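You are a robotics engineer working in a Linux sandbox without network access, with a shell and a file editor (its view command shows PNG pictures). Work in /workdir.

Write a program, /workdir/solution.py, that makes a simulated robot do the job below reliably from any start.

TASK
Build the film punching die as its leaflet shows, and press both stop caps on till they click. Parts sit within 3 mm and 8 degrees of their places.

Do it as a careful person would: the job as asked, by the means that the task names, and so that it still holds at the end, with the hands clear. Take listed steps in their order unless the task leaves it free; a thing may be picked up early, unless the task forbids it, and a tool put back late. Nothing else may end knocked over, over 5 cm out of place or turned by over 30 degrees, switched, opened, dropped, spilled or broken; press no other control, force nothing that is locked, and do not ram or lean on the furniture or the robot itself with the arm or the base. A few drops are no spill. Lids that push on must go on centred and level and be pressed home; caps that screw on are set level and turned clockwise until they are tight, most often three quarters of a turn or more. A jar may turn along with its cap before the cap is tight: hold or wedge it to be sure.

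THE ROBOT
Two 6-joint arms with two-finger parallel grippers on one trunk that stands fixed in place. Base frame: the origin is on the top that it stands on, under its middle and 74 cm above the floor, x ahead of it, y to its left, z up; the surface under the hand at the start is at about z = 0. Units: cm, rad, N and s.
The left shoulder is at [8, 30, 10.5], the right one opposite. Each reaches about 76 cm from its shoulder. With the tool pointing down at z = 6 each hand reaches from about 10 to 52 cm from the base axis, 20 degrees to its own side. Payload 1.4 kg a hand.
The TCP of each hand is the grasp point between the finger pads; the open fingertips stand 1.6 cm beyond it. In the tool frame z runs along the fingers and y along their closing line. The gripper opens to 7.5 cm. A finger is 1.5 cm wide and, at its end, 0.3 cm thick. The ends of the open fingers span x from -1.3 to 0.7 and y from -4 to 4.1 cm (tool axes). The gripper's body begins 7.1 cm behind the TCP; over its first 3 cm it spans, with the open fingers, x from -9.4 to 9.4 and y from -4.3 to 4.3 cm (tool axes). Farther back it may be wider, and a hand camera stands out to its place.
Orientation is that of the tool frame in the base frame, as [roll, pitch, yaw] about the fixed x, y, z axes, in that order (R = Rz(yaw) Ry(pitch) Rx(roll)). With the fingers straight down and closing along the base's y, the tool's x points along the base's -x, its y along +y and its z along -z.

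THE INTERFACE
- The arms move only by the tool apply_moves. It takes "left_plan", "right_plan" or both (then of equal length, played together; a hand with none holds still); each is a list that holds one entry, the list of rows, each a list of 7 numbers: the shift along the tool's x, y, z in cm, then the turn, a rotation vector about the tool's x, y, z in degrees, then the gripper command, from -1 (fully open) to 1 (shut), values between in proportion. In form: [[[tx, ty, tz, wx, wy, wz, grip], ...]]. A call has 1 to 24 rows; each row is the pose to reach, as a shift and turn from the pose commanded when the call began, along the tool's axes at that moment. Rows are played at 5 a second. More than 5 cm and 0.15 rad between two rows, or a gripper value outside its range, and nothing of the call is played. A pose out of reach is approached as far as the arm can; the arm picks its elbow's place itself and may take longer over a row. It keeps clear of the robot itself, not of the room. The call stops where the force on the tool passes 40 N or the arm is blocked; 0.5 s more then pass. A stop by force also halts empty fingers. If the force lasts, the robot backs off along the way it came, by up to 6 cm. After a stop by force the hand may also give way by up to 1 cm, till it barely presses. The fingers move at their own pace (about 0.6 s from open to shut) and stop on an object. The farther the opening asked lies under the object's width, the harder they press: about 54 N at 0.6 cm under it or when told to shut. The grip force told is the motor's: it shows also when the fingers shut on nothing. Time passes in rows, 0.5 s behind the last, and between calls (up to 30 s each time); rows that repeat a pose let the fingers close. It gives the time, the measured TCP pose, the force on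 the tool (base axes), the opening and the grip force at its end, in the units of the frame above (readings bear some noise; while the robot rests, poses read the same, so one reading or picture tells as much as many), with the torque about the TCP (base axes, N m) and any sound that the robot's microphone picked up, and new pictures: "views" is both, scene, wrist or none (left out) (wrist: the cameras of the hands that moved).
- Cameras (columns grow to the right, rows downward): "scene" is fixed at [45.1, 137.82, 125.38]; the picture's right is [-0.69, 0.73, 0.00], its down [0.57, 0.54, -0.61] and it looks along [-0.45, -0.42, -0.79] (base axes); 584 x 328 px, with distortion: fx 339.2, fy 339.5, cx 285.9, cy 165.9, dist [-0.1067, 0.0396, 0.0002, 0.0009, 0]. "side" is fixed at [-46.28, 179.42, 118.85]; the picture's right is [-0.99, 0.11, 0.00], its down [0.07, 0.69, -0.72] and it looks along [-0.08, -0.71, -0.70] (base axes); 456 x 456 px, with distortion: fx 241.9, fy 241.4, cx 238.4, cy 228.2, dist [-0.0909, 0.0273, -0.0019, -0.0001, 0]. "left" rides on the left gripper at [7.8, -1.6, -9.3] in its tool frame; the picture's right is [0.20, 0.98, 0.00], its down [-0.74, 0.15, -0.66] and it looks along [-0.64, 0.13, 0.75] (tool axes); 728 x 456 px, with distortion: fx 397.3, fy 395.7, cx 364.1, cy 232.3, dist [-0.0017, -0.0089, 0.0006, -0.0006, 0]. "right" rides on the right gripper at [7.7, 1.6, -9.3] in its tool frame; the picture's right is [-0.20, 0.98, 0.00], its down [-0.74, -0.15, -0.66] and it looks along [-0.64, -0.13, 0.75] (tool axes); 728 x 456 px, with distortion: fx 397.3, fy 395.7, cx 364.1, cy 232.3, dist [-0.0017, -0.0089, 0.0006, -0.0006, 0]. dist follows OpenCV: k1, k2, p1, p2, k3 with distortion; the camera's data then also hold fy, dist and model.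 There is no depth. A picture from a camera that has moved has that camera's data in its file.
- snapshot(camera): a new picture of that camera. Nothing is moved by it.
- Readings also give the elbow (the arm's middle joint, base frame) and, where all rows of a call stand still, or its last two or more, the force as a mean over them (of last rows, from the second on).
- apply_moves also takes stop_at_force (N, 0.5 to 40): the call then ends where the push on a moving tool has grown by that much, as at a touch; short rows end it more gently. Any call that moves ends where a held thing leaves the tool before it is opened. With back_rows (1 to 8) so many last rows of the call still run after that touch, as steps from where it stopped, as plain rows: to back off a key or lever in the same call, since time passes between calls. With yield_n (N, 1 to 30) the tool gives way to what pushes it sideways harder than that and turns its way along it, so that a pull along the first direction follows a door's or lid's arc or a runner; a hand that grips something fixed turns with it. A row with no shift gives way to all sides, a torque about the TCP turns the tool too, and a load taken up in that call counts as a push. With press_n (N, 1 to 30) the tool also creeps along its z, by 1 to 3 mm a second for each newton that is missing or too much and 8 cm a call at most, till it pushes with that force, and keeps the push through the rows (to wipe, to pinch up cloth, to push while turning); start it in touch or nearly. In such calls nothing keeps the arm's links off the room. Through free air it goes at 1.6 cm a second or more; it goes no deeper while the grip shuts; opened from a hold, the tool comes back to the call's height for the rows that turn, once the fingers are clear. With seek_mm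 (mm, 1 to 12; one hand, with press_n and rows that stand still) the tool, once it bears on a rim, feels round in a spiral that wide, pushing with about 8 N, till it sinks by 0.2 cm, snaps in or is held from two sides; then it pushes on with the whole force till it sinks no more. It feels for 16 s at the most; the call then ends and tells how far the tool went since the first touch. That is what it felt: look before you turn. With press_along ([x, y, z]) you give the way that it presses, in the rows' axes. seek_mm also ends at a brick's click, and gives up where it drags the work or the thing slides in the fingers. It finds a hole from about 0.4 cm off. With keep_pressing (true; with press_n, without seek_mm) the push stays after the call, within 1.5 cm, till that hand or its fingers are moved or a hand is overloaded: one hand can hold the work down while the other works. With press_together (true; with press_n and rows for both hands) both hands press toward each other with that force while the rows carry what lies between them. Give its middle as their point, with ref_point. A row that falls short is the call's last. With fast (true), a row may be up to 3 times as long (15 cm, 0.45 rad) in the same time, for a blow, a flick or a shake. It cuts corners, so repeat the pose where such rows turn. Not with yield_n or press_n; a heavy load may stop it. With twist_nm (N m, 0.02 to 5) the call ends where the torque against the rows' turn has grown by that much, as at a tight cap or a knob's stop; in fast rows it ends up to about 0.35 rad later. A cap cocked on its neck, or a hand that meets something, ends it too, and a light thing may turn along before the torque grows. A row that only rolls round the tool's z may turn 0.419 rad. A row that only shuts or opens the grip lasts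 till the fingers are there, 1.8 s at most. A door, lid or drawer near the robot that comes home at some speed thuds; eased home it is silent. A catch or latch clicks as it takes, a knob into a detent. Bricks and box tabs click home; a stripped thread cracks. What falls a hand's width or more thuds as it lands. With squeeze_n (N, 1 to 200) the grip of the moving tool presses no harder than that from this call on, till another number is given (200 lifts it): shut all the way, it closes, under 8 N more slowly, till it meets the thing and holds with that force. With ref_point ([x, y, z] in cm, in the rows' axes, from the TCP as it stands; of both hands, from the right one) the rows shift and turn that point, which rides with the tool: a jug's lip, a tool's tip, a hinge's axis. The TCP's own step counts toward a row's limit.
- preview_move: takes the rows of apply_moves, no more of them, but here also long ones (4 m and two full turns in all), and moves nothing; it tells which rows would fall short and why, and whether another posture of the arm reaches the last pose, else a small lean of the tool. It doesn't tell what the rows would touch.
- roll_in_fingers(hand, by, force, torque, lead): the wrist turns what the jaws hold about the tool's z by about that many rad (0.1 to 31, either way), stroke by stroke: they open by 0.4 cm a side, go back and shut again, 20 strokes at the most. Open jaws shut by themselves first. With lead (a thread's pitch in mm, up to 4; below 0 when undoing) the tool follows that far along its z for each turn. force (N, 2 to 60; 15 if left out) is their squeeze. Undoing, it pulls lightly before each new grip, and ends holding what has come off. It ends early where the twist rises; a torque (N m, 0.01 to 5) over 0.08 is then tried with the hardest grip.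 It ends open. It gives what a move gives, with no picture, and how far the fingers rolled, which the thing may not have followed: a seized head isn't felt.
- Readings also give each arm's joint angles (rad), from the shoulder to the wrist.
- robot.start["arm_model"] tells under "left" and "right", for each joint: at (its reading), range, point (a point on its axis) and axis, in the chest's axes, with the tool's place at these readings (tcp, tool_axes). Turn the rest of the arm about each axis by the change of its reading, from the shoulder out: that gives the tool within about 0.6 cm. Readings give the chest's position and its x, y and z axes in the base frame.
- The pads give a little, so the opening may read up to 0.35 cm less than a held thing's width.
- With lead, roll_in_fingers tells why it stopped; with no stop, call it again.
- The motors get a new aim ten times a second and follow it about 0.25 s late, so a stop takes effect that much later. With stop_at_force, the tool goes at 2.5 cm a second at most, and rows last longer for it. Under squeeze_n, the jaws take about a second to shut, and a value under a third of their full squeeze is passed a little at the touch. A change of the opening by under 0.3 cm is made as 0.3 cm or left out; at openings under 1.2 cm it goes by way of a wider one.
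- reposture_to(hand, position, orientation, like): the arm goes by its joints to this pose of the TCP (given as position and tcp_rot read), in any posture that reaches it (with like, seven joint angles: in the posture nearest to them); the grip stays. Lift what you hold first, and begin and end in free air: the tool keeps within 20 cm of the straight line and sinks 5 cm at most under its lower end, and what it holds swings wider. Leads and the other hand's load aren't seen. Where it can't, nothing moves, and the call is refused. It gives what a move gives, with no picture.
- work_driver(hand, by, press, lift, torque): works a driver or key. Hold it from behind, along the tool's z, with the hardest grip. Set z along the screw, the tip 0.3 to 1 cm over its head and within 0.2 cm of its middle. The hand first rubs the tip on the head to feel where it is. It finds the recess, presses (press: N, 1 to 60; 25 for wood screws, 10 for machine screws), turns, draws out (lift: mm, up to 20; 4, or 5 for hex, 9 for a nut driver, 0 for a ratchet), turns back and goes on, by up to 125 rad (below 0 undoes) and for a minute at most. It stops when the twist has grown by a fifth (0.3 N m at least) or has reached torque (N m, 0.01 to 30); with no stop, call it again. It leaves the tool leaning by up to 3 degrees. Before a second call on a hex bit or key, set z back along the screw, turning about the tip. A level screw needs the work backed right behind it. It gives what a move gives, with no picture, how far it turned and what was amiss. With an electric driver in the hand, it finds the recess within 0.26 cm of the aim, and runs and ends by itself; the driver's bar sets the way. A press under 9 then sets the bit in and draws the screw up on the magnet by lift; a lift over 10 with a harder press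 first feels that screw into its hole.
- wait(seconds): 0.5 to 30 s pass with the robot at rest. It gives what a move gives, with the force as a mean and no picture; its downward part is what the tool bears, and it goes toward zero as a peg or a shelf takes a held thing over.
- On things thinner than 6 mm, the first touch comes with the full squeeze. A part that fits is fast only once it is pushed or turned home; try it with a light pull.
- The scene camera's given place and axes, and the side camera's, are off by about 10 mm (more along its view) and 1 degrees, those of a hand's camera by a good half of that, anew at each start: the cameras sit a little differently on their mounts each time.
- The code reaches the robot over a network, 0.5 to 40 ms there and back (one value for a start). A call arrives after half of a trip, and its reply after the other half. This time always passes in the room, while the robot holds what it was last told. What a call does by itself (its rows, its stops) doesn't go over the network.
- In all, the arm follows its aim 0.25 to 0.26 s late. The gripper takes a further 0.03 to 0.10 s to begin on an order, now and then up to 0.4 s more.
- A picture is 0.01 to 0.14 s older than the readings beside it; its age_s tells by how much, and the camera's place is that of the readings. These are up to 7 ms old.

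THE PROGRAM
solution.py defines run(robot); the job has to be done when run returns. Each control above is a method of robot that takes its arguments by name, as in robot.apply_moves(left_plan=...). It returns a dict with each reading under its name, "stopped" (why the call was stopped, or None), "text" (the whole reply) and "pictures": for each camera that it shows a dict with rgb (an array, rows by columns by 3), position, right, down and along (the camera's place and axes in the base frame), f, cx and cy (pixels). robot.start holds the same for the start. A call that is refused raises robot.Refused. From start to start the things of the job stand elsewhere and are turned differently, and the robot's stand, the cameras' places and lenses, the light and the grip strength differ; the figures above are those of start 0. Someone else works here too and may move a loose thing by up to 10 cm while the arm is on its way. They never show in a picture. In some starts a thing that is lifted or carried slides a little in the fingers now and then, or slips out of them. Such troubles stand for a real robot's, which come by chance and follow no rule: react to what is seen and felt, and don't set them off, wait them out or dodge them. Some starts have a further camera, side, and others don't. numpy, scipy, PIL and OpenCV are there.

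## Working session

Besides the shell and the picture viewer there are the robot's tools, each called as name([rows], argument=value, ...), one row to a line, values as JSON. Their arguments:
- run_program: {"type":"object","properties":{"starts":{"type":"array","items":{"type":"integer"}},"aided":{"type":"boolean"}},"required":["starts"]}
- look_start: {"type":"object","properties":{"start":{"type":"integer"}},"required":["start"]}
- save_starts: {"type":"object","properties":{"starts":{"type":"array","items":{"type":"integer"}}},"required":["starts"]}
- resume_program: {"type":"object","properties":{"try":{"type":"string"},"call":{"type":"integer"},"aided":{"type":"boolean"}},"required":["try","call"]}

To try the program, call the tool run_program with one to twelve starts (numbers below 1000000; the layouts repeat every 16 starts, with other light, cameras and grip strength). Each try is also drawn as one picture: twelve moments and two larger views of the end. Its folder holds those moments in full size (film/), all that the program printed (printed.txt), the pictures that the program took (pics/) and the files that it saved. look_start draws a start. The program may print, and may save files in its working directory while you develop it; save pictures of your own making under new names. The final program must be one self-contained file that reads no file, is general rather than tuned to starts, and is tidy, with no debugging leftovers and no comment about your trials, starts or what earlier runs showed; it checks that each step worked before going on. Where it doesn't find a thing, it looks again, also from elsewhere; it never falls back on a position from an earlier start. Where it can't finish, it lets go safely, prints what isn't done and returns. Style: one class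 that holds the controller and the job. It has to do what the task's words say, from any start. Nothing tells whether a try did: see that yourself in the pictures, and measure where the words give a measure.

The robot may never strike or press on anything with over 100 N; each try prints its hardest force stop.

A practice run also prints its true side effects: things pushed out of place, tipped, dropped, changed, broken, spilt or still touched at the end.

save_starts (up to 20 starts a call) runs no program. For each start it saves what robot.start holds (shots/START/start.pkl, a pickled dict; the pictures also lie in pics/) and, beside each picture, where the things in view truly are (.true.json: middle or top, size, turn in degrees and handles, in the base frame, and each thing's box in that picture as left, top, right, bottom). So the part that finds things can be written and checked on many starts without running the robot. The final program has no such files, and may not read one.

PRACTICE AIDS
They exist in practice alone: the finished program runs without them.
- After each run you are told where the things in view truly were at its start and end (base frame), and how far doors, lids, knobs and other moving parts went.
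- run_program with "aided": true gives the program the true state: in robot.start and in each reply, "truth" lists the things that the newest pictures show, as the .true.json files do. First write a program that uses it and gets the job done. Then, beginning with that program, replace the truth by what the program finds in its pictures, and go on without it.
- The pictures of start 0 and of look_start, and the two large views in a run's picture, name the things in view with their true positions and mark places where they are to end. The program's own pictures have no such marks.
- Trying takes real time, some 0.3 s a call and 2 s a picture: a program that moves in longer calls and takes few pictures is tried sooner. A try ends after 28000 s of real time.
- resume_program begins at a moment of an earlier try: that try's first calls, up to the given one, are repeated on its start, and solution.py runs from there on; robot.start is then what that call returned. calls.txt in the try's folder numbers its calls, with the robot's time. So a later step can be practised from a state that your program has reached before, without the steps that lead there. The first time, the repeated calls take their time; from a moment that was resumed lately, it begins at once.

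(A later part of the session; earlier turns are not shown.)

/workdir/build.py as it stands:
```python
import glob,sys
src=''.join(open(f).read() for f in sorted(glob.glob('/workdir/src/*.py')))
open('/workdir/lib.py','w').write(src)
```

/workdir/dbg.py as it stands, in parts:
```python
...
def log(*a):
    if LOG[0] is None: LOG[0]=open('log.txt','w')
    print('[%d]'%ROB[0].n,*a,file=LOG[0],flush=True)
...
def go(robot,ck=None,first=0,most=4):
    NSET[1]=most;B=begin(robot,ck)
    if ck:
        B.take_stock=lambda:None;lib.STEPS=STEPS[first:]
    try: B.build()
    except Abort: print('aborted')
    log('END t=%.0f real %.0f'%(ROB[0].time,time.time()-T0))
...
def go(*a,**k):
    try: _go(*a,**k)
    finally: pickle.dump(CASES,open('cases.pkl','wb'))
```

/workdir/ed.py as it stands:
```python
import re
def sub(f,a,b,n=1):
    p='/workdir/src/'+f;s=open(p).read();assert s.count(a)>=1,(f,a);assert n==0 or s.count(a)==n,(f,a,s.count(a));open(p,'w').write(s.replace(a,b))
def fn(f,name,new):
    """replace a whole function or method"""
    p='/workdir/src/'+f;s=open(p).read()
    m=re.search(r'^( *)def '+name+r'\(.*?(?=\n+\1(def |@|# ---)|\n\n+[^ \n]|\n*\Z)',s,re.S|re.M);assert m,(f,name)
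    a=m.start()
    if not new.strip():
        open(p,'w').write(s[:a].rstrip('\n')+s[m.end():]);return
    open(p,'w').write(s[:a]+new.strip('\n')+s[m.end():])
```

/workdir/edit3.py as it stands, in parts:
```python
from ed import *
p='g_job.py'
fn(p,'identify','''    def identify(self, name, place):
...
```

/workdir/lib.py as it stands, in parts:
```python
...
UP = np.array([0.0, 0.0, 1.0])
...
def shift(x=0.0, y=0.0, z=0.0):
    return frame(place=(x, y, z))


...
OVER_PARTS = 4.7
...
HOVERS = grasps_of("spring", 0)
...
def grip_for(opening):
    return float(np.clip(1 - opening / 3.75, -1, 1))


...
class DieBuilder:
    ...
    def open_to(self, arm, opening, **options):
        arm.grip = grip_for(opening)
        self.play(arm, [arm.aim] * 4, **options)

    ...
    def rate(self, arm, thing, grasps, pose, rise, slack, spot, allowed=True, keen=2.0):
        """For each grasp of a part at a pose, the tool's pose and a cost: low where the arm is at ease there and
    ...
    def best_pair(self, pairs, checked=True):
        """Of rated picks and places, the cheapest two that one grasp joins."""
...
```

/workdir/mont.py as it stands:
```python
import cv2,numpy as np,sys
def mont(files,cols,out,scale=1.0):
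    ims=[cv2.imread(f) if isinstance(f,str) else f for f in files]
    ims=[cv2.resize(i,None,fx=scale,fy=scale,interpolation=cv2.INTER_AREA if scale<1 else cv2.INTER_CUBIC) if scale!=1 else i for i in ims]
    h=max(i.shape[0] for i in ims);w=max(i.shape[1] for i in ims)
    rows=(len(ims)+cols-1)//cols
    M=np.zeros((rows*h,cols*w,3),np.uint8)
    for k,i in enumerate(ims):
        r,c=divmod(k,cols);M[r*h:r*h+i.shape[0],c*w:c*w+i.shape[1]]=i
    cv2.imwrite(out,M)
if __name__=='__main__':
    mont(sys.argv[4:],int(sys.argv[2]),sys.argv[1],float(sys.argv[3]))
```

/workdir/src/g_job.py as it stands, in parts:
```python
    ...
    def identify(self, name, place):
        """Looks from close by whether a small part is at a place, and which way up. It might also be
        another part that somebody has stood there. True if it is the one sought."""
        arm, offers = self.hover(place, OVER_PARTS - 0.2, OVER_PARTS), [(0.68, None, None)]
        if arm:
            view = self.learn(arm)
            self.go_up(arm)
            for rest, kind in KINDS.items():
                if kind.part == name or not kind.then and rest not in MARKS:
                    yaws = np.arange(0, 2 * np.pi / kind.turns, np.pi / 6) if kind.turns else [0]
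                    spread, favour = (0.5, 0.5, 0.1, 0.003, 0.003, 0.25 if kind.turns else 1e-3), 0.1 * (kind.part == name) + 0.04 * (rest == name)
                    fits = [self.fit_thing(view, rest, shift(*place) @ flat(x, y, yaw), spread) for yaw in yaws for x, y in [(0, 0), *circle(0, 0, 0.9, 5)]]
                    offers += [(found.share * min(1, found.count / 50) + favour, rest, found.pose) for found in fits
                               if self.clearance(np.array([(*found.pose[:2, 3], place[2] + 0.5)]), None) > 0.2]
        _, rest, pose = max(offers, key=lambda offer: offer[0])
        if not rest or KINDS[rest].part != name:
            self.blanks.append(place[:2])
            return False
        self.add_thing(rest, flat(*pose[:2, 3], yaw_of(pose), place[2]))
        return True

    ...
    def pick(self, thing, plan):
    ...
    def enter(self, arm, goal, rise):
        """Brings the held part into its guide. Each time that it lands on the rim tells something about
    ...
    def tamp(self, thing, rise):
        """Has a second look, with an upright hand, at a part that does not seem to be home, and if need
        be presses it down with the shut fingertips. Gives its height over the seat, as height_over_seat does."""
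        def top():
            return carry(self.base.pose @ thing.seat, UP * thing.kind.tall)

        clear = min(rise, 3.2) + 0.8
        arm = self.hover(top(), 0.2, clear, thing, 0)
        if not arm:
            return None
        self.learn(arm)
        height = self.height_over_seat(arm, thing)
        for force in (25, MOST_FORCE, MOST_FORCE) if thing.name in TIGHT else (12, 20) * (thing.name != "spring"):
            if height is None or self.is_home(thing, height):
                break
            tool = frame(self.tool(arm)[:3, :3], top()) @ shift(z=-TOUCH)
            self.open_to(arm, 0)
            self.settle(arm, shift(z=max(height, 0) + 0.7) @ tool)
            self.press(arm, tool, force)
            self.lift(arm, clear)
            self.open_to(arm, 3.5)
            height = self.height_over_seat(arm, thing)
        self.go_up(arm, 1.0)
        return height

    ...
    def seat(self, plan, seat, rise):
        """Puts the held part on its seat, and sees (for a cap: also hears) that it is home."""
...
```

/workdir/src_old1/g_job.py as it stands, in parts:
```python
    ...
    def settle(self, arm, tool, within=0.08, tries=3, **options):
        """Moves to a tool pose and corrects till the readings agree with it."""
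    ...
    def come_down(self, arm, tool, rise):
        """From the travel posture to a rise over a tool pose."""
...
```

```bash
cd /workdir; cat > edit4.py <<'E'
from ed import *
fn('g_job.py','hover','''
    def hover(self, place, height, thing=None):
        """Brings a hand to a height over a place; over a thing, shut and upright, with room to go on down
        to it. Gives its arm, if one gets there."""
        rise, slack, lean = (height - 0.2, -HOVERS.widths[0] / 2, 0) if thing else (0.2, 0.7, 1)
        looks = [self.rate(arm, thing, HOVERS, shift(*place + (height - rise) * UP), rise, slack, place + 0.5 * UP, HOVERS.leans <= lean, 5)
                 for arm in self.arms.values()]
        plan = self.best_pair(list(zip(looks, looks)))
        if plan:
            plan.arm.grip = grip_for(plan.pick.openings[plan.grasp])
            self.come_down(plan.arm, plan.pick.tools[plan.grasp], rise)
        return plan and plan.arm
''')
sub('g_job.py','self.hover(place, OVER_PARTS - 0.2, OVER_PARTS)','self.hover(place, OVER_PARTS)')
sub('g_job.py','''        clear = min(rise, 3.2) + 0.8
        arm = self.hover(top(), 0.2, clear, thing, 0)''','''        clear = np.clip(rise + 0.8, 2.5, 4)
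        arm = self.hover(top(), clear, thing)''')
sub('g_job.py','''            self.open_to(arm, 0)
            self.settle(arm, shift(z=max(height, 0) + 0.7) @ tool)''','''            self.settle(arm, shift(z=max(height, 0) + 0.7) @ tool)''')
sub('g_job.py','''            self.open_to(arm, 3.5)
''','')
E
python3 edit4.py && python3 build.py
cat > e7.py <<'E'
"""tamp test: parts are let go before they are pushed home, and always get a second look"""
from dbg import *
def run(robot):
    def push_home(s,arm,goal,rise):
        s.enter(arm,goal,rise)
    DieBuilder.push_home=push_home
    tamp=DieBuilder.tamp;seat=DieBuilder.seat;done=[]
    def t(s,th,rise):
        done.append(th);return tamp(s,th,rise)
    def w(s,plan,st,rise):
        th=plan.arm.held;r=seat(s,plan,st,rise)
        if not any(x is th for x in done):
            home=DieBuilder.is_home;n=[0]
            def once(s,thing,h):
                n[0]+=1;return n[0]>1 and home(s,thing,h)
            DieBuilder.is_home=once;c=s.clicked;s.clicked=False
            if th.name!='cap': log('SECOND',s.tamp(th,rise))
            DieBuilder.is_home=home;s.clicked=c
        return r
    DieBuilder.tamp=t;DieBuilder.seat=w
    go(robot,most=5)
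E
cat > solution.py <<'E'
import sys,os; sys.path.insert(0,'/workdir')
from dbg import *
import e7
def run(robot):
    start=int(os.getcwd().split('start')[-1].split('_')[0])
    if start in (217,230,223,220): go(robot,most=4)
    else: e7.run(robot)
E
cat sm.py | head -40
```

```text
"""summary of runs: sm.py RUN"""
import sys,glob,re
for d in sorted(glob.glob('/workdir/runs/'+sys.argv[1]+'*'),key=lambda d:int(d.split('start')[1])):
    try: L=open(d+'/log.txt').read().split('\n')
    except OSError: continue
    out=[];cur=''
    for l in L:
        n=l.split(']')[0][1:]
        if ' STEP ' in l: out.append(cur);cur=l.split()[2]+':';taps=0
        elif ' PLAN ' in l: cur+=('L' if ' left ' in l else 'R' if ' right ' in l else '?')+('s' if 'STAGE' in l else '')+('p%s'%m[1] if (m:=re.search(r'pitch (-?0\.[1-9])',l)) else '');taps=0
        elif 'press 9 ' in l: cur+='(%s)'%re.search(r'dz (\S+)',l)[1].replace('0.','.')
        elif 'press 10 ' in l: taps+=1
        elif 'ENTERED' in l: cur+='t%d'%taps
        elif ' HEIGHT ' in l: cur+='h'+re.search(r'HEIGHT \D+ (None|\S+)',l)[1].replace('0.','.') if 'None' not in l else 'hNONE'
        elif 'SETBACK' in l: cur+=' <%s %s> '%(n,l.split('SETBACK the ')[-1])
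        elif re.search('SEARCH|TAMP|PUT ASIDE|RAISE',l): cur+=' '+l.split()[1]+'@'+n+' '
        elif '>> ' in l and not re.search(r': force$|heard: snap$',l): cur+=' {%s %s} '%(n,l.split('>> ')[1][:70])
        elif ' END ' in l: cur+=' '+l
    print(d.split('/')[-1],' '.join(out+[cur]))
```

run_program(starts=[217,230,223,220,209,212,214,216], aided=true)

```text
start 217: the program ran to its end; ended at 897 s after 603 calls; force stops 0; side effects: none; picture: runs/032_start217/film.png
truly, at the start (base frame, cm): black die plate middle [34.0, 23.4, 0.5], turned -74.0 degrees; brass guide plate middle [18.0, 19.4, 0.4], turned 128.0 degrees; red top plate middle [41.8, 2.8, 0.6], turned -72.0 degrees; window punch middle [38.5, -12.8, 1.7], turned -53.0 degrees; yellow die spring middle [15.6, 5.8, 1.9], turned -165.0 degrees; yellow die spring middle [17.5, -18.1, 1.9], turned 105.0 degrees; black stop cap middle [37.1, -20.7, 0.9], turned -35.0 degrees; cracked screen middle [25.5, -39.5, 1.6], turned -87.0 degrees; red plug middle [34.0, 46.3, 0.6], turned 180.0 degrees; blue plug middle [29.9, 44.3, 0.6], turned -180.0 degrees; yellow plug middle [21.7, 43.5, 0.6], turned 180.0 degrees; silver thumb nut middle [28.0, -53.4, 4.9], turned -90.0 degrees; punching die leaflet middle [59.2, -3.8, 13.3], turned -91.0 degrees; black front bezel middle [28.0, -59.0, 3.8], turned -90.0 degrees; new screen middle [28.0, -59.0, 2.6], turned -90.0 degrees; panel back case middle [28.0, -59.0, 2.9], turned -90.0 degrees
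truly, at the end (base frame, cm): black die plate middle [27.4, 0.5, 2.7], turned -90.0 degrees; brass guide plate middle [27.5, 0.5, 3.6], turned -90.0 degrees; red top plate middle [27.5, 0.5, 6.6], turned 90.0 degrees; window punch middle [26.7, -1.5, 4.2], turned 90.0 degrees; yellow die spring middle [27.4, 8.3, 4.1], turned -121.0 degrees; black stop cap middle [27.5, 8.3, 8.2], turned -176.0 degrees; black stop cap middle [27.5, -7.3, 8.2], turned -21.0 degrees; cracked screen middle [25.5, -39.5, 1.6], turned -87.0 degrees; blue plug middle [29.9, 44.3, 0.6], turned -180.0 degrees; yellow plug middle [21.7, 43.5, 0.6], turned 180.0 degrees; silver thumb nut middle [28.0, -53.4, 4.9], turned -90.0 degrees; black front bezel middle [28.0, -59.0, 3.8], turned -90.0 degrees; clear cover window middle [28.0, -59.0, 3.2], turned -90.0 degrees; new screen middle [28.0, -59.0, 2.6], turned -90.0 degrees; panel back case middle [28.0, -59.0, 2.9], turned -90.0 degrees; silver thumb nut middle [28.0, -64.6, 4.9], turned -90.0 degrees
The die is built and both caps have clicked.

start 230: the program ran to its end; ended at 948 s after 677 calls; force stops 0; side effects: none; picture: runs/032_start230/film.png
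truly, at the start (base frame, cm): black die plate middle [38.8, 36.4, 0.5], turned 89.0 degrees; brass guide plate middle [21.8, 41.4, 0.4], turned 65.0 degrees; red top plate middle [41.8, 12.4, 0.6], turned -75.0 degrees; window punch middle [10.3, 1.1, 1.7], turned 43.0 degrees; yellow die spring middle [33.7, 9.8, 1.9], turned 46.0 degrees; yellow die spring middle [5.9, 13.2, 1.9], turned 15.0 degrees; black stop cap middle [38.0, 25.1, 0.9], turned 64.0 degrees; black stop cap middle [47.1, -7.3, 0.9], turned -12.0 degrees; silver thumb nut middle [28.0, -33.4, 4.9], turned -90.0 degrees; black front bezel middle [28.0, -39.0, 3.8], turned -90.0 degrees; new screen middle [28.0, -39.0, 2.6], turned -90.0 degrees; panel back case middle [28.0, -39.0, 2.9], turned -90.0 degrees; silver thumb nut middle [28.0, -44.6, 4.9], turned -90.0 degrees; cracked screen middle [25.5, -19.5, 1.6], turned -87.0 degrees; punching die leaflet middle [60.1, 24.2, 13.3], turned -96.0 degrees; display leaflet middle [58.9, -39.0, 13.3], turned -90.0 degrees
truly, at the end (base frame, cm): black die plate middle [27.5, 20.5, 2.7], turned -90.0 degrees; brass guide plate middle [27.5, 20.5, 3.6], turned -90.0 degrees; red top plate middle [27.5, 20.5, 6.6], turned -90.0 degrees; window punch middle [26.8, 18.5, 4.2], turned 90.0 degrees; yellow die spring middle [27.4, 12.7, 4.1], turned -17.0 degrees; black stop cap middle [27.5, 12.7, 8.2], turned -122.0 degrees; silver thumb nut middle [28.0, -33.4, 4.9], turned -90.0 degrees; black front bezel middle [28.0, -39.0, 3.8], turned -90.0 degrees; new screen middle [28.0, -39.0, 2.6], turned -90.0 degrees; silver thumb nut middle [28.0, -44.6, 4.9], turned -90.0 degrees; panel back case middle [28.0, -39.0, 2.9], turned -90.0 degrees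; cracked screen middle [25.5, -19.5, 1.6], turned -87.0 degrees; display leaflet middle [58.9, -39.0, 13.3], turned -90.0 degrees; punching die leaflet middle [60.1, 24.2, 13.3], turned -96.0 degrees; scrap tray middle [31.5, -59.0, 1.1], turned -90.0 degrees; yellow plug middle [21.7, 63.5, 0.6], turned 180.0 degrees
Trying again: the top plate slipped out of the fingers.
The die is built and both caps have clicked.

start 223: the program ran to its end; ended at 806 s after 570 calls; force stops 0; side effects: none; picture: runs/032_start223/film.png
truly, at the start (base frame, cm): black die plate middle [8.8, 14.6, 0.5], turned -2.0 degrees; brass guide plate middle [28.1, 31.2, 0.4], turned -45.0 degrees; red top plate middle [39.0, 11.5, 0.6], turned -89.0 degrees; window punch middle [44.8, -9.9, 1.7], turned 39.0 degrees; square punch middle [39.6, -10.6, 1.7], turned 173.0 degrees; yellow die spring middle [45.0, 12.1, 1.9], turned 90.0 degrees; yellow die spring middle [13.9, 6.0, 1.9], turned 44.0 degrees; black stop cap middle [39.7, -4.7, 0.9], turned -168.0 degrees; black stop cap middle [45.2, 0.5, 0.9], turned -24.0 degrees; cracked screen middle [25.5, -29.5, 1.6], turned -87.0 degrees; silver thumb nut middle [28.0, -43.4, 4.9], turned -90.0 degrees; black front bezel middle [28.0, -49.0, 3.8], turned -90.0 degrees; clear cover window middle [28.0, -49.0, 3.2], turned -90.0 degrees; new screen middle [28.0, -49.0, 2.6], turned -90.0 degrees; panel back case middle [28.0, -49.0, 2.9], turned -90.0 degrees; display leaflet middle [58.9, -49.0, 13.3], turned -90.0 degrees
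truly, at the end (base frame, cm): black die plate middle [27.5, 10.5, 2.7], turned -90.0 degrees; brass guide plate middle [27.5, 10.5, 3.6], turned -90.0 degrees; red top plate middle [27.5, 10.5, 6.6], turned -90.0 degrees; window punch middle [26.8, 8.5, 4.2], turned -90.0 degrees; yellow die spring middle [27.5, 2.8, 4.1], turned 76.0 degrees; yellow die spring middle [27.4, 18.3, 4.1], turned -46.0 degrees; black stop cap middle [27.5, 2.7, 8.2], turned -153.0 degrees; black stop cap middle [27.5, 18.3, 8.2], turned -159.0 degrees; cracked screen middle [25.5, -29.5, 1.6], turned -87.0 degrees; silver thumb nut middle [28.0, -43.4, 4.9], turned -90.0 degrees; black front bezel middle [28.0, -49.0, 3.8], turned -90.0 degrees; clear cover window middle [28.0, -49.0, 3.2], turned -90.0 degrees; new screen middle [28.0, -49.0, 2.6], turned -90.0 degrees; panel back case middle [28.0, -49.0, 2.9], turned -90.0 degrees; silver thumb nut middle [28.0, -54.6, 4.9], turned -90.0 degrees; display leaflet middle [58.9, -49.0, 13.3], turned -90.0 degrees
Trying again: the hand does not get to its place.
The die is built and both caps have clicked.

start 220: the program ran to its end; ended at 805 s after 564 calls; force stops 0; side effects: none; picture: runs/032_start220/film.png
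truly, at the start (base frame, cm): black die plate middle [9.7, 47.1, 0.5], turned 48.0 degrees; brass guide plate middle [26.7, 53.2, 0.4], turned 174.0 degrees; red top plate middle [36.3, 21.0, 0.6], turned -90.0 degrees; window punch middle [52.6, 5.1, 1.7], turned 48.0 degrees; square punch middle [15.1, 14.8, 1.7], turned -51.0 degrees; pilot punch middle [44.3, -3.9, 1.7], turned -37.0 degrees; yellow die spring middle [45.6, 11.6, 1.9], turned -87.0 degrees; yellow die spring middle [8.5, 10.3, 1.9], turned 99.0 degrees; black stop cap middle [36.9, 43.6, 0.9], turned -56.0 degrees; black stop cap middle [36.0, 33.3, 0.9], turned 103.0 degrees; black front bezel middle [28.0, -29.0, 3.8], turned -90.0 degrees; silver thumb nut middle [28.0, -34.6, 4.9], turned -90.0 degrees; clear cover window middle [28.0, -29.0, 3.2], turned -90.0 degrees; new screen middle [28.0, -29.0, 2.6], turned -90.0 degrees; panel back case middle [28.0, -29.0, 2.9], turned -90.0 degrees; display leaflet middle [58.9, -29.0, 13.3], turned -90.0 degrees
truly, at the end (base frame, cm): black die plate middle [27.5, 30.5, 2.7], turned -90.0 degrees; brass guide plate middle [27.5, 30.5, 3.6], turned -90.0 degrees; red top plate middle [27.5, 30.5, 6.6], turned 90.0 degrees; window punch middle [26.8, 28.5, 4.2], turned 90.0 degrees; square punch middle [27.3, 31.8, 4.2], turned -90.0 degrees; pilot punch middle [28.4, 33.8, 4.2], turned -175.0 degrees; yellow die spring middle [27.4, 38.3, 4.1], turned 122.0 degrees; yellow die spring middle [27.4, 22.7, 4.1], turned 97.0 degrees; black stop cap middle [27.5, 22.7, 8.2], turned 34.0 degrees; black stop cap middle [27.5, 38.3, 8.2], turned 163.0 degrees; silver thumb nut middle [28.0, -34.6, 4.9], turned -90.0 degrees; black front bezel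 middle [28.0, -29.0, 3.8], turned -90.0 degrees; clear cover window middle [28.0, -29.0, 3.2], turned -90.0 degrees; new screen middle [28.0, -29.0, 2.6], turned -90.0 degrees; panel back case middle [28.0, -29.0, 2.9], turned -90.0 degrees; scrap tray middle [31.5, -49.0, 1.1], turned -90.0 degrees
The die is built and both caps have clicked.

start 209: the program ran to its end; ended at 972 s after 684 calls; force stops 0; side effects: none; picture: runs/032_start209/film.png
truly, at the start (base frame, cm): black die plate middle [35.2, 36.0, 0.5], turned 3.0 degrees; brass guide plate middle [12.7, 6.4, 0.4], turned -174.0 degrees; red top plate middle [41.1, 12.6, 0.6], turned 70.0 degrees; window punch middle [25.7, 27.8, 1.7], turned 27.0 degrees; yellow die spring middle [36.4, -3.6, 1.9], turned 118.0 degrees; cracked screen middle [25.5, -29.5, 1.6], turned -87.0 degrees; silver thumb nut middle [28.0, -43.4, 4.9], turned -90.0 degrees; black front bezel middle [28.0, -49.0, 3.8], turned -90.0 degrees; clear cover window middle [28.0, -49.0, 3.2], turned -90.0 degrees; new screen middle [28.0, -49.0, 2.6], turned -90.0 degrees; panel back case middle [28.0, -49.0, 2.9], turned -90.0 degrees; display leaflet middle [58.9, -49.0, 13.3], turned -90.0 degrees; silver thumb nut middle [28.0, -54.6, 4.9], turned -90.0 degrees; punching die leaflet middle [60.2, 3.4, 13.3], turned -83.0 degrees; scrap tray middle [31.5, -69.0, 1.1], turned -90.0 degrees
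truly, at the end (base frame, cm): black die plate middle [27.5, 10.5, 2.7], turned -90.0 degrees; brass guide plate middle [27.5, 10.5, 3.6], turned -90.0 degrees; red top plate middle [27.5, 10.5, 6.6], turned -90.0 degrees; yellow die spring middle [27.5, 2.7, 4.1], turned 83.0 degrees; black stop cap middle [27.5, 18.3, 8.2], turned 21.0 degrees; black stop cap middle [27.5, 2.7, 8.2], turned 79.0 degrees; cracked screen middle [25.5, -29.5, 1.6], turned -87.0 degrees; silver thumb nut middle [28.0, -43.4, 4.9], turned -90.0 degrees; black front bezel middle [28.0, -49.0, 3.8], turned -90.0 degrees; clear cover window middle [28.0, -49.0, 3.2], turned -90.0 degrees; new screen middle [28.0, -49.0, 2.6], turned -90.0 degrees; panel back case middle [28.0, -49.0, 2.9], turned -90.0 degrees; silver thumb nut middle [28.0, -54.6, 4.9], turned -90.0 degrees; yellow plug middle [21.7, 53.5, 0.6], turned 180.0 degrees; blue plug middle [29.9, 54.3, 0.6], turned -180.0 degrees; black plug middle [25.8, 55.5, 0.6], turned 180.0 degrees
The die is built and both caps have clicked.

start 212: the program ran to its end; ended at 1173 s after 790 calls; force stops 0; side effects: none; picture: runs/032_start212/film.png
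truly, at the start (base frame, cm): black die plate middle [37.5, 20.1, 0.5], turned -155.0 degrees; brass guide plate middle [10.2, 5.5, 0.4], turned 75.0 degrees; red top plate middle [38.0, -0.1, 0.6], turned -87.0 degrees; window punch middle [44.0, -20.5, 1.7], turned 136.0 degrees; yellow die spring middle [45.6, 12.1, 1.9], turned 103.0 degrees; black stop cap middle [39.8, -14.5, 0.9], turned -137.0 degrees; cracked screen middle [25.5, -39.5, 1.6], turned -87.0 degrees; red plug middle [34.0, 46.3, 0.6], turned 180.0 degrees; punching die leaflet middle [58.3, 6.6, 13.3], turned -90.0 degrees; black front bezel middle [28.0, -59.0, 3.8], turned -90.0 degrees; display leaflet middle [58.9, -59.0, 13.3], turned -90.0 degrees; wiring chart middle [63.9, 65.2, 13.3], turned -90.0 degrees
truly, at the end (base frame, cm): black die plate middle [27.5, 0.4, 2.7], turned -90.0 degrees; brass guide plate middle [27.4, 0.5, 3.6], turned -90.0 degrees; red top plate middle [27.5, 0.5, 6.6], turned -90.0 degrees; black stop cap middle [27.5, 8.3, 8.2], turned 120.0 degrees; cracked screen middle [25.5, -39.5, 1.6], turned -87.0 degrees; yellow plug middle [21.7, 43.5, 0.6], turned 180.0 degrees; black plug middle [25.8, 45.5, 0.6], turned 180.0 degrees; green plug middle [17.6, 44.8, 0.6], turned 180.0 degrees; black front bezel middle [28.0, -59.0, 3.8], turned -90.0 degrees; clear cover window middle [28.0, -59.0, 3.2], turned -90.0 degrees; new screen middle [28.0, -59.0, 2.6], turned -90.0 degrees; panel back case middle [28.0, -59.0, 2.9], turned -90.0 degrees; punching die leaflet middle [58.3, 6.6, 13.3], turned -90.0 degrees
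Trying again: the die plate is not where it was seen.
Trying again: the hand does not get to its place.
The die is built and both caps have clicked.

start 214: the program ran to its end; ended at 1026 s after 747 calls; force stops 0; side effects: none; picture: runs/032_start214/film.png
truly, at the start (base frame, cm): black die plate middle [38.8, 36.4, 0.5], turned 89.0 degrees; brass guide plate middle [21.8, 41.4, 0.4], turned 65.0 degrees; red top plate middle [41.8, 12.4, 0.6], turned -75.0 degrees; window punch middle [10.3, 1.1, 1.7], turned 43.0 degrees; yellow die spring middle [33.7, 9.8, 1.9], turned 46.0 degrees; yellow die spring middle [5.9, 13.2, 1.9], turned 15.0 degrees; black stop cap middle [38.0, 25.1, 0.9], turned 64.0 degrees; black stop cap middle [47.1, -7.3, 0.9], turned -12.0 degrees; silver thumb nut middle [28.0, -33.4, 4.9], turned -90.0 degrees; black front bezel middle [28.0, -39.0, 3.8], turned -90.0 degrees; clear cover window middle [28.0, -39.0, 3.2], turned -90.0 degrees; new screen middle [28.0, -39.0, 2.6], turned -90.0 degrees; panel back case middle [28.0, -39.0, 2.9], turned -90.0 degrees; silver thumb nut middle [28.0, -44.6, 4.9], turned -90.0 degrees; cracked screen middle [25.5, -19.5, 1.6], turned -87.0 degrees; punching die leaflet middle [60.1, 24.2, 13.3], turned -96.0 degrees
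truly, at the end (base frame, cm): black die plate middle [27.5, 20.5, 2.7], turned -90.0 degrees; brass guide plate middle [27.5, 20.5, 3.6], turned -90.0 degrees; red top plate middle [27.5, 20.5, 6.6], turned -90.0 degrees; yellow die spring middle [27.5, 12.7, 4.1], turned -15.0 degrees; black stop cap middle [27.5, 12.7, 8.2], turned -103.0 degrees; silver thumb nut middle [28.0, -33.4, 4.9], turned -90.0 degrees; black front bezel middle [28.0, -39.0, 3.8], turned -90.0 degrees; clear cover window middle [28.0, -39.0, 3.2], turned -90.0 degrees; new screen middle [28.0, -39.0, 2.6], turned -90.0 degrees; silver thumb nut middle [28.0, -44.6, 4.9], turned -90.0 degrees; panel back case middle [28.0, -39.0, 2.9], turned -90.0 degrees; cracked screen middle [25.5, -19.5, 1.6], turned -87.0 degrees; display leaflet middle [58.9, -39.0, 13.3], turned -90.0 degrees; punching die leaflet middle [60.1, 24.2, 13.3], turned -96.0 degrees; scrap tray middle [31.5, -59.0, 1.1], turned -90.0 degrees; yellow plug middle [21.7, 63.5, 0.6], turned 180.0 degrees
The die is built and both caps have clicked.

start 216: the program ran to its end; ended at 1101 s after 739 calls; force stops 0; side effects: none; picture: runs/032_start216/film.png
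truly, at the start (base frame, cm): black die plate middle [32.4, 19.5, 0.5], turned 71.0 degrees; brass guide plate middle [13.5, 3.7, 0.4], turned 109.0 degrees; red top plate middle [43.7, 4.1, 0.6], turned -86.0 degrees; window punch middle [43.2, -33.8, 1.7], turned 30.0 degrees; yellow die spring middle [38.7, -20.5, 1.9], turned -87.0 degrees; yellow die spring middle [6.2, -10.1, 1.9], turned -156.0 degrees; black stop cap middle [42.5, -23.3, 0.9], turned 6.0 degrees; cracked screen middle [25.5, -39.5, 1.6], turned -87.0 degrees; red plug middle [34.0, 46.3, 0.6], turned 180.0 degrees; blue plug middle [29.9, 44.3, 0.6], turned -180.0 degrees; yellow plug middle [21.7, 43.5, 0.6], turned 180.0 degrees; black front bezel middle [28.0, -59.0, 3.8], turned -90.0 degrees; new screen middle [28.0, -59.0, 2.6], turned -90.0 degrees; panel back case middle [28.0, -59.0, 2.9], turned -90.0 degrees; display leaflet middle [58.9, -59.0, 13.3], turned -90.0 degrees; punching die leaflet middle [59.6, -0.5, 13.3], turned -93.0 degrees
truly, at the end (base frame, cm): black die plate middle [27.5, 0.5, 2.7], turned -90.0 degrees; brass guide plate middle [27.4, 0.5, 3.6], turned -90.0 degrees; red top plate middle [27.5, 0.5, 6.6], turned -90.0 degrees; window punch middle [26.7, -1.5, 4.2], turned 89.0 degrees; black stop cap middle [27.5, 8.3, 8.2], turned -20.0 degrees; cracked screen middle [25.5, -39.5, 1.6], turned -87.0 degrees; blue plug middle [29.9, 44.3, 0.6], turned -180.0 degrees; yellow plug middle [21.7, 43.5, 0.6], turned 180.0 degrees; black plug middle [25.8, 45.5, 0.6], turned 180.0 degrees; green plug middle [17.6, 44.8, 0.6], turned 180.0 degrees; silver thumb nut middle [28.0, -53.4, 4.9], turned -90.0 degrees; black front bezel middle [28.0, -59.0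, 3.8], turned -90.0 degrees; clear cover window middle [28.0, -59.0, 3.2], turned -90.0 degrees; new screen middle [28.0, -59.0, 2.6], turned -90.0 degrees; panel back case middle [28.0, -59.0, 2.9], turned -90.0 degrees; silver thumb nut middle [28.0, -64.6, 4.9], turned -90.0 degrees
Trying again: the guide plate slipped out of the fingers.
The die is built and both caps have clicked.
```

```bash
cd /workdir; python3 sm.py 032; grep -h -A4 "TAMP" runs/032_start21[24]/log.txt | grep -E "TAMP|press|HEIGHT" | cut -c1-120 | head -5; for s in 209 212 214 216; do echo $s; grep -h -E "TAMP|HEIGHT|press (12|20|25|39)|SECOND|snap|pop" runs/032_start$s/log.txt | sed 's/TRUE \[[^,]*, [^,]*,/z/; s/ yaw.*//; s/F \[.*//;s/^\[[0-9]*\] *//' | tr '\n' '|' | sed 's/HEIGHT/H/g' | cut -c1-1500; echo; done
```

```text
032_start209  0:Lt1h-.02 TAMP@62 h.04h-.01 1:Rt1h-.07 TAMP@121 h-.14h-.14 2:Lt1h.02 TAMP@175 h.04h.04 3:Lt2h.04 TAMP@238 h-.0h-.0 4:L(.33)t1h.06 TAMP@297 h.07h.08 5:L(.31)t1h-.03 TAMP@352 h-.05h-.03 6:L(.14)t1h.02 TAMP@407 h-.04h-.04 7:L(.06)t1h.03 {455 left hand out of reach, approached as far as the arm can: row 13 (row }  TAMP@456  8:Rp-0.1(-.06)t1h.09 TAMP@497  9:Lt1h-.02 TAMP@535 h.0h.13 10:L(.15)t2h.01 TAMP@610 h.0h-.09 11:R(.02)t1h.21 TAMP@668 h.02h-.16 [684] END t=972 real 851
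032_start212  0:Rt1h.05 TAMP@66 h-.1h-.08 1:Rt1h-.03 TAMP@122 h.74h-.11 2:Ls <147 die plate is not where it was seen>  SEARCH@150 LsLt1h-.02 TAMP@228 h-.0h-.01 3:Lsp0.1 {252 left hand out of reach, approached as far as the arm can: row 6 (row 6}  {253 left hand out of reach, approached as far as the arm can: row 1 (row 1}  {255 left hand out of reach, approached as far as the arm can: row 1 (row 1}  {256 left hand out of reach, approached as far as the arm can: row 1 (row 1}  {257 left hand out of reach, approached as far as the arm can: row 1 (row 1}  {258 left hand out of reach, approached as far as the arm can: row 1 (row 1}  {259 left hand out of reach, approached as far as the arm can: row 1 (row 1}  <259 hand does not get to its place> Lsp0.3Lt1h-.02 TAMP@342 h.02h.02 4:R(-.07)t1h.12 TAMP@397 h-.0h.03 5:L(.16)t1h.14 TAMP@450 h-.11h-.1 6:R(-.02)t1h-.11 TAMP@509 h-.11h-.09 7:L(-.14)t1h.21 TAMP@567  8:R(.00)t1h.09 TAMP@612  9:Lt1h-.02 TAMP@648 h-.12h-.1 10:R(-.15)t1h.21 TAMP@710 h.03h-.06 11:R(.23)t1h.18 TAMP@773 h.1h-.03 [790] END t=1173 real 1037
032_start214  0:Lt1h-.08 TAMP@69 h.02h.0 1:Lt1h.64 TAMP@118 h.63h-.09 2:Lt1h.0 TAMP@173 h.02h.01 3:Lt1h.03 TAMP@223 h.02h.02 4:L(.35)t1h.06 TAMP@275 h.05h.08 5:Lsp0.5(.17)L(.24)t1h.0 TAMP@357 h-.01h.01 6:L(.51)t4h-.01 TAMP@449 h-.04h-.1 7:L(.11)t1h.07 TAMP@504  8:L(.40)t1h.24 TAMP@547  9:Lt1h-.0 TAMP@586 h-.02h-.03 10:L(-.03)t1h.12 TAMP@637 h.08h-.04 11:Rs(.04)L(.45)t1h.07 TAMP@732 h.06h-.09 [747] END t=1026 real 917
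032_start216  0:Rt1h.06 TAMP@66 h-.07h-.07 1:Rt1h-.13 TAMP@116 h-.06h-.12 2:Lt1h.01 TAMP@163 h.01h.01 3:LsL {225 heard: thud}  {225 stopped in row 12 (left hand): the held thing left the tool}  <225 guide plate slipped out of the fingers>  SEARCH@226 Lt1h.01 TAMP@270 h-.0h.0 4:Lt1h.04 TAMP@320 h-.04h-.03 5:L(-.18)t1h.03 TAMP@382 h-.07h-.06 6:R(.04)t3h-.0 TAMP@470 h.05h.09 7:L(.40)t1h-.03 TAMP@532  8:R(.00)t1h.21 TAMP@569  9:Lp0.1t1h-.0 TAMP@610 h-.21h.55h.71 10:L(-.16)t1h.11 TAMP@674 h.16h.03 11:R(-.01)t1h.21 TAMP@726 h.2h.08 [739] END t=1101 real 994
032_start217  0:Rt1h.03 1:Rt1h-.01 2:Lt1h.0 3:Lsp-0.1Lt1h-.01 4:R(.17)t1h.08 5:Rs(.22)L(.37)t1h.02 6:R(-.14)t1h.03 7:L(.28)t1h-.02 8:R(.08)t1h-.01 9:Rt2h-.06 10:Lp-0.1(-.00)t1h.04 11:R(-.13)t1h-.03 [603] END t=897 real 821
032_start220  0:Lt1h-.06 1:Lt1h-.04 2:Lt1h.02 3:Lt1h.04 4:Lp-0.1(.01)t1h.1 5:L(.07)t1h-.0 6:Lp0.3(-.14)t2h-.02 7:L(-.03)t1h.01 8:L(.22)t1h.09 9:Lt1h-.01 10:L(-.02)t1h.04 11:L(.03)t1h.04 [564] END t=805 real 798
032_start223  0:Lt1h-.07 1:Rt1h-.1 2:L {107 left hand out of reach, approached as far as the arm can: row 6 (row 6}  {110 left hand out of reach, approached as far as the arm can: row 1 (row 1}  {111 left hand out of reach, approached as far as the arm can: row 1 (row 1}  {112 left hand out of reach, approached as far as the arm can: row 1 (row 1}  {113 left hand out of reach, approached as far as the arm can: row 1 (row 1}  {114 left hand out of reach, approached as far as the arm can: row 1 (row 1}  <114 hand does not get to its place> Lt1h.01 3:Lt1h-.01 4:L(.13)t1h.09 5:Rs(-.10)L(.20)t1h.04 6:R(-.16)t1h-.0 7:L(.19)t1h.02 8:L(.02)t1h.14 9:Lt1h-.02 10:Lp-0.1(.05)t1h.0 11:R(-.25)t1h.04 [570] END t=806 real 727
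032_start230  0:Lt1h-.04 1:Lt1h-.03 2:Lt1h.03 3:Lt1h.04 4:L(.25)t1h.1 5:Lsp0.5(-.27)L(.18)t1h-.02 6:L(.36)t2h-.03 7:L(.00)t1h-.07 8:L(.29)t1h.07 9:L {470 stopped in row 4 (left hand): the held thing left the tool}  <470 top plate slipped out of the fingers>  SEARCH@472 Lt2h-.02 10:L(-.11)t1h.03 11:Rs(-1.08)L(.31)t1hNONE TAMP@668 h-.06 [677] END t=948 real 868
[66] TAMP
[73] HEIGHT dowel -0.1 TRUE [27.5, 5.5, 2.8] yaw 150.0 tilt 2
[122] TAMP
[127] HEIGHT dowel 0.74 TRUE [27.5, -4.5, 3.5] yaw -46.0 tilt 1
[228] TAMP
209
press 20 dz -0.21 |H dowel -0.02 z 2.8]|TAMP|H dowel 0.04 z 2.8]|press 25 dz 0.10 |H dowel -0.01 z 2.8]|SECOND -0.005824844976211628|press 20 dz -0.49 |H dowel -0.07 z 2.8]|TAMP|H dowel -0.14 z 2.8]|press 25 dz 0.03 |H dowel -0.14 z 2.8]|SECOND -0.14058327455285424|H die plate 0.02 z 2.7]|TAMP|H die plate 0.04 z 2.7]|press 12 dz 0.04 |H die plate 0.04 z 2.7]|SECOND 0.03737503086037655|H guide plate 0.04 z 3.6]|TAMP|H guide plate -0.0 z 3.6]|press 12 dz 0.01 |H guide plate -0.0 z 3.6]|SECOND -0.00027037880619879115|H pilot punch 0.06 z 4.2]|TAMP|H pilot punch 0.07 z 4.2]|press 12 dz 0.00 |H pilot punch 0.08 z 4.2]|SECOND 0.08387153823259606|H square punch -0.03 z 4.2]|TAMP|H square punch -0.05 z 4.2]|press 12 dz 0.03 |H square punch -0.03 z 4.2]|SECOND -0.0267455202279145|H window punch 0.02 z 4.2]|TAMP|H window punch -0.04 z 4.2]|press 12 dz 0.13 |H window punch -0.04 z 4.2]|SECOND -0.04242305467510715|H spring 0.03 z 4.1]|TAMP|SECOND None|H spring 0.09 z 4.1]|TAMP|SECOND None|H top plate -0.02 z 6.6]|TAMP|H top plate 0.0 z 6.6]|press 12 dz 0.05 |H top plate 0.13 z 6.6]|SECOND 0.1335025102496156|H cap 0.01 z 8.3]|TAMP|H cap 0.0 z 8.3]|>> heard: snap|press 25 dz 0.00 |H cap -0.09 z 8.2]|H cap 0.21 z 8.3]|TAMP|H cap 0.02 z 8.3]|>> heard: snap|press 25 dz -0.07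 |H cap -0.16 z 8.2]|

212
press 20 dz -0.22 |H dowel 0.05 z 2.8]|TAMP|H dowel -0.1 z 2.8]|press 25 dz 0.04 |H dowel -0.08 z 2.8]|SECOND -0.0832697000827195|H dowel -0.03 z 3.5]|TAMP|H dowel 0.74 z 3.5]|press 25 dz 0.02 |H dowel -0.11 z 2.8]|SECOND -0.11380948941953282|H die plate -0.02 z 2.7]|TAMP|H die plate -0.0 z 2.7]|press 12 dz -0.02 |H die plate -0.01 z 2.7]|SECOND -0.007327963957474561|H guide plate -0.02 z 3.6]|TAMP|H guide plate 0.02 z 3.6]|press 12 dz 0.02 |H guide plate 0.02 z 3.6]|SECOND 0.015616115086353313|H pilot punch 0.12 z 4.2]|TAMP|H pilot punch -0.0 z 4.2]|press 12 dz -0.05 |H pilot punch 0.03 z 4.2]|SECOND 0.027278215319226876|H square punch 0.14 z 4.2]|TAMP|H square punch -0.11 z 4.2]|press 12 dz 0.01 |H square punch -0.1 z 4.2]|SECOND -0.09939197131430655|H window punch -0.11 z 4.2]|TAMP|H window punch -0.11 z 4.2]|press 12 dz 0.01 |H window punch -0.09 z 4.2]|SECOND -0.09489754559010478|H spring 0.21 z 4.1]|TAMP|SECOND None|H spring 0.09 z 4.1]|TAMP|SECOND None|H top plate -0.02 z 6.6]|TAMP|H top plate -0.12 z 6.6]|press 12 dz -0.09 |H top plate -0.1 z 6.6]|SECOND -0.10247500523852564|H cap 0.21 z 8.3]|TAMP|H cap 0.03 z 8.3]|>> heard: snap|press 25 dz -0.17 |H cap -0.06 z 8.2]|H cap 0.18 z 8.3]|TAMP|H cap 0.1 z 8.3]|>> heard: snap|press 25 dz 0.01 |H cap -0.03 z 8.2]|

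214
press 20 dz -0.21 |H dowel -0.08 z 2.8]|TAMP|H dowel 0.02 z 2.8]|press 25 dz 0.16 |H dowel 0.0 z 2.8]|SECOND 0.0024626967245618553|H dowel 0.64 z 3.5]|TAMP|H dowel 0.63 z 3.5]|press 25 dz 0.01 |H dowel -0.09 z 2.8]|H die plate 0.0 z 2.7]|TAMP|H die plate 0.02 z 2.7]|press 12 dz 0.07 |H die plate 0.01 z 2.7]|SECOND 0.013561286954462104|H guide plate 0.03 z 3.6]|TAMP|H guide plate 0.02 z 3.6]|press 12 dz 0.09 |H guide plate 0.02 z 3.6]|SECOND 0.018761849393728974|H pilot punch 0.06 z 4.2]|TAMP|H pilot punch 0.05 z 4.2]|press 12 dz 0.10 |H pilot punch 0.08 z 4.2]|SECOND 0.08470902269797827|H square punch 0.0 z 4.2]|TAMP|H square punch -0.01 z 4.2]|press 12 dz 0.07 |H square punch 0.01 z 4.2]|SECOND 0.008827870756378494|H window punch -0.01 z 4.2]|TAMP|H window punch -0.04 z 4.2]|press 12 dz 0.06 |H window punch -0.1 z 4.2]|SECOND -0.09760593484979421|H spring 0.07 z 4.1]|TAMP|SECOND None|H spring 0.24 z 4.1]|TAMP|SECOND None|H top plate -0.0 z 6.6]|TAMP|H top plate -0.02 z 6.6]|press 12 dz 0.06 |H top plate -0.03 z 6.6]|SECOND -0.02824087989730978|H cap 0.12 z 8.3]|TAMP|H cap 0.08 z 8.3]|>> heard: snap|press 25 dz 0.09 |H cap -0.04 z 8.2]|H cap 0.07 z 8.3]|TAMP|H cap 0.06 z 8.3]|>> heard: snap|press 25 dz -0.01 |H cap -0.09 z 8.2]|

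216
press 20 dz -0.34 |H dowel 0.06 z 2.8]|TAMP|H dowel -0.07 z 2.8]|press 25 dz 0.04 |H dowel -0.07 z 2.8]|SECOND -0.06775144186653108|press 20 dz -0.26 |H dowel -0.13 z 2.8]|TAMP|H dowel -0.06 z 2.8]|press 25 dz 0.05 |H dowel -0.12 z 2.8]|SECOND -0.12191093088557829|H die plate 0.01 z 2.7]|TAMP|H die plate 0.01 z 2.7]|press 12 dz -0.03 |H die plate 0.01 z 2.7]|SECOND 0.010772871307135029|H guide plate 0.01 z 3.6]|TAMP|H guide plate -0.0 z 3.6]|press 12 dz 0.03 |H guide plate 0.0 z 3.6]|SECOND 0.001822986407446118|H pilot punch 0.04 z 4.2]|TAMP|H pilot punch -0.04 z 4.2]|press 12 dz -0.10 |H pilot punch -0.03 z 4.2]|SECOND -0.030430763604496085|H square punch 0.03 z 4.2]|TAMP|H square punch -0.07 z 4.2]|press 12 dz -0.06 |H square punch -0.06 z 4.2]|SECOND -0.05743006466586035|H window punch -0.0 z 4.2]|TAMP|H window punch 0.05 z 4.2]|press 12 dz 0.11 |H window punch 0.09 z 4.2]|SECOND 0.088796932325777|H spring -0.03 z 4.1]|TAMP|SECOND None|H spring 0.21 z 4.1]|TAMP|SECOND None|H top plate -0.0 z 6.6]|TAMP|H top plate -0.21 z 6.6]|press 12 dz -0.13 |H top plate 0.55 z 6.6]|press 20 dz 0.55 |H top plate 0.71 z 6.6]|SECOND 0.7057605228687542|H cap 0.11 z 8.3]|TAMP|H cap 0.16 z 8.3]|>> heard: snap|press 25 dz 0.01 |H cap 0.03 z 8.2]|H cap 0.21 z 8.3]|TAMP|H cap 0.2 z 8.3]|>> heard: snap|press 25 dz 0.03 |H cap 0.08 z 8.2]|
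```

```bash
cd /workdir; grep -B3 "HEIGHT dowel -0.03" runs/032_start212/log.txt | cut -c1-130; echo; grep -E -B3 "HEIGHT top plate" runs/032_start216/log.txt | cut -c1-130; echo; grep -B4 "HEIGHT cap None" runs/032_start230/log.txt | cut -c1-130; grep -B8 -A6 "dz -1.08" runs/032_start230/log.txt | cut -c1-130
```

```text
[117] ENTERED
[120]    fit base (-0.08 -0.01 0.03|-0.0 0.0 0.0) 0.94/171
[120]    fit dowel (-0.01 -0.00 -0.03|-0.0 -0.0 0.0) 0.76/56
[120] HEIGHT dowel -0.03 TRUE [27.5, -4.5, 3.5] yaw -46.0 tilt 1

[605] ENTERED
[608]    fit base (0.05 -0.04 -0.04|-0.2 0.2 0.0) 0.94/46
[608]    fit top plate (0.01 -0.02 -0.00|0.1 0.1 -0.1) 0.99/80
[608] HEIGHT top plate -0.0 TRUE [27.5, 0.5, 6.6] yaw -90.0 tilt 0
[610] TAMP
[616]    fit base (-0.17 -0.28 0.11|0.1 0.5 -0.1) 0.94/140
[616]    fit top plate (0.01 0.06 -0.21|-0.7 -0.3 -0.1) 0.87/81
[616] HEIGHT top plate -0.21 TRUE [27.5, 0.5, 6.6] yaw -90.0 tilt 0
--
[621]   press 12 dz -0.13 F [ 1.8 -0.7  0.5]
[623]    fit base (0.02 -0.04 -0.67|-0.1 -1.3 -0.1) 0.84/140
[623]    fit top plate (-0.00 0.09 0.55|1.7 -0.3 -0.2) 0.93/82
[623] HEIGHT top plate 0.55 TRUE [27.5, 0.5, 6.6] yaw -90.0 tilt 0
--
[630]   press 20 dz 0.55 F [0.4 1.8 3.3]
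[633]    fit base (0.18 -0.09 -0.11|0.3 -1.0 0.1) 0.85/142
[633]    fit top plate (-0.01 0.15 0.71|2.4 -0.4 0.1) 0.93/78
[633] HEIGHT top plate 0.71 TRUE [27.5, 0.5, 6.6] yaw -90.0 tilt 0

[663]    fit guide plate (-0.01 -0.06 -0.06|-0.2 0.1 0.1) 0.96/216
[663]   offset [ 0.06 -0.02 -0.06] hold (0.08 0.06 -0.01|-0.0 0.3 0.0) TRUE [27.5, 12.7, 8.2] yaw -122.0 tilt 1
[666]    fit guide plate (0.01 -0.32 0.07|0.9 -0.1 0.0) 0.88/244
[666]    fit cap (-0.02 0.08 0.57|-0.0 -0.0 -0.0) 0.50/67
[666] HEIGHT cap None TRUE [27.5, 12.7, 8.2] yaw -122.0 tilt 0
[581] STEP 11 cap t=824 real 763
[592] PLAN cap [47.69 -7.97] right cost 4.0 pitch 0.00 grasp 72 184 STAGE [14.    0.48] cap
[596]    fit cap (-0.17 0.53 -1.06|-0.0 0.0 0.0) 0.89/66
[599]    fit cap (-0.26 0.46 -0.96|-0.0 0.0 0.0) 0.82/66
[601]    >> stopped in row 5 (right hand): force
[602]    >> stopped in row 3 (right hand): force
[603]    >> stopped in row 12 (right hand): force
[604]    >> stopped in row 2 (right hand): force
[604]   press 9 dz -1.08 F [-2.6 -1.6 -1. ]
[609]    fit cap (-0.09 0.24 -0.00|-0.1 0.0 0.0) 0.80/66
[612] PICKED width 1.88 hold (-0.21 0.00 -0.02|-0.0 -0.1 -0.0)
[612] SET DOWN
[616]    fit cap (0.13 -0.02 -0.00|-0.0 0.0 0.0) 0.92/67
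[619]    >> stopped in row 13 (right hand): force
[620]    >> stopped in row 5 (right hand): force
```

```bash
cd /workdir; python3 - <<'E'
import cv2,numpy as np
from mont import mont
ims=[]
for d,n,box in (('032_start212',120,(250,130,480,330)),('032_start216',623,None),('032_start230',666,(200,120,520,380)),('032_start230',599,(200,120,520,380))):
    im=cv2.imread(f'runs/{d}/ov/{n:04d}.jpg')
    if box: im=im[2*box[1]:2*box[3],2*box[0]:2*box[2]]
    im=cv2.resize(im,(760,int(760*im.shape[0]/im.shape[1])));c=np.zeros((640,760,3),'u1');c[:min(640,len(im))]=im[:640];ims.append(c)
cv2.imwrite('v/a.png',np.vstack([np.hstack(ims[:2]),np.hstack(ims[2:])]))
E
```

```text
(no output)
```

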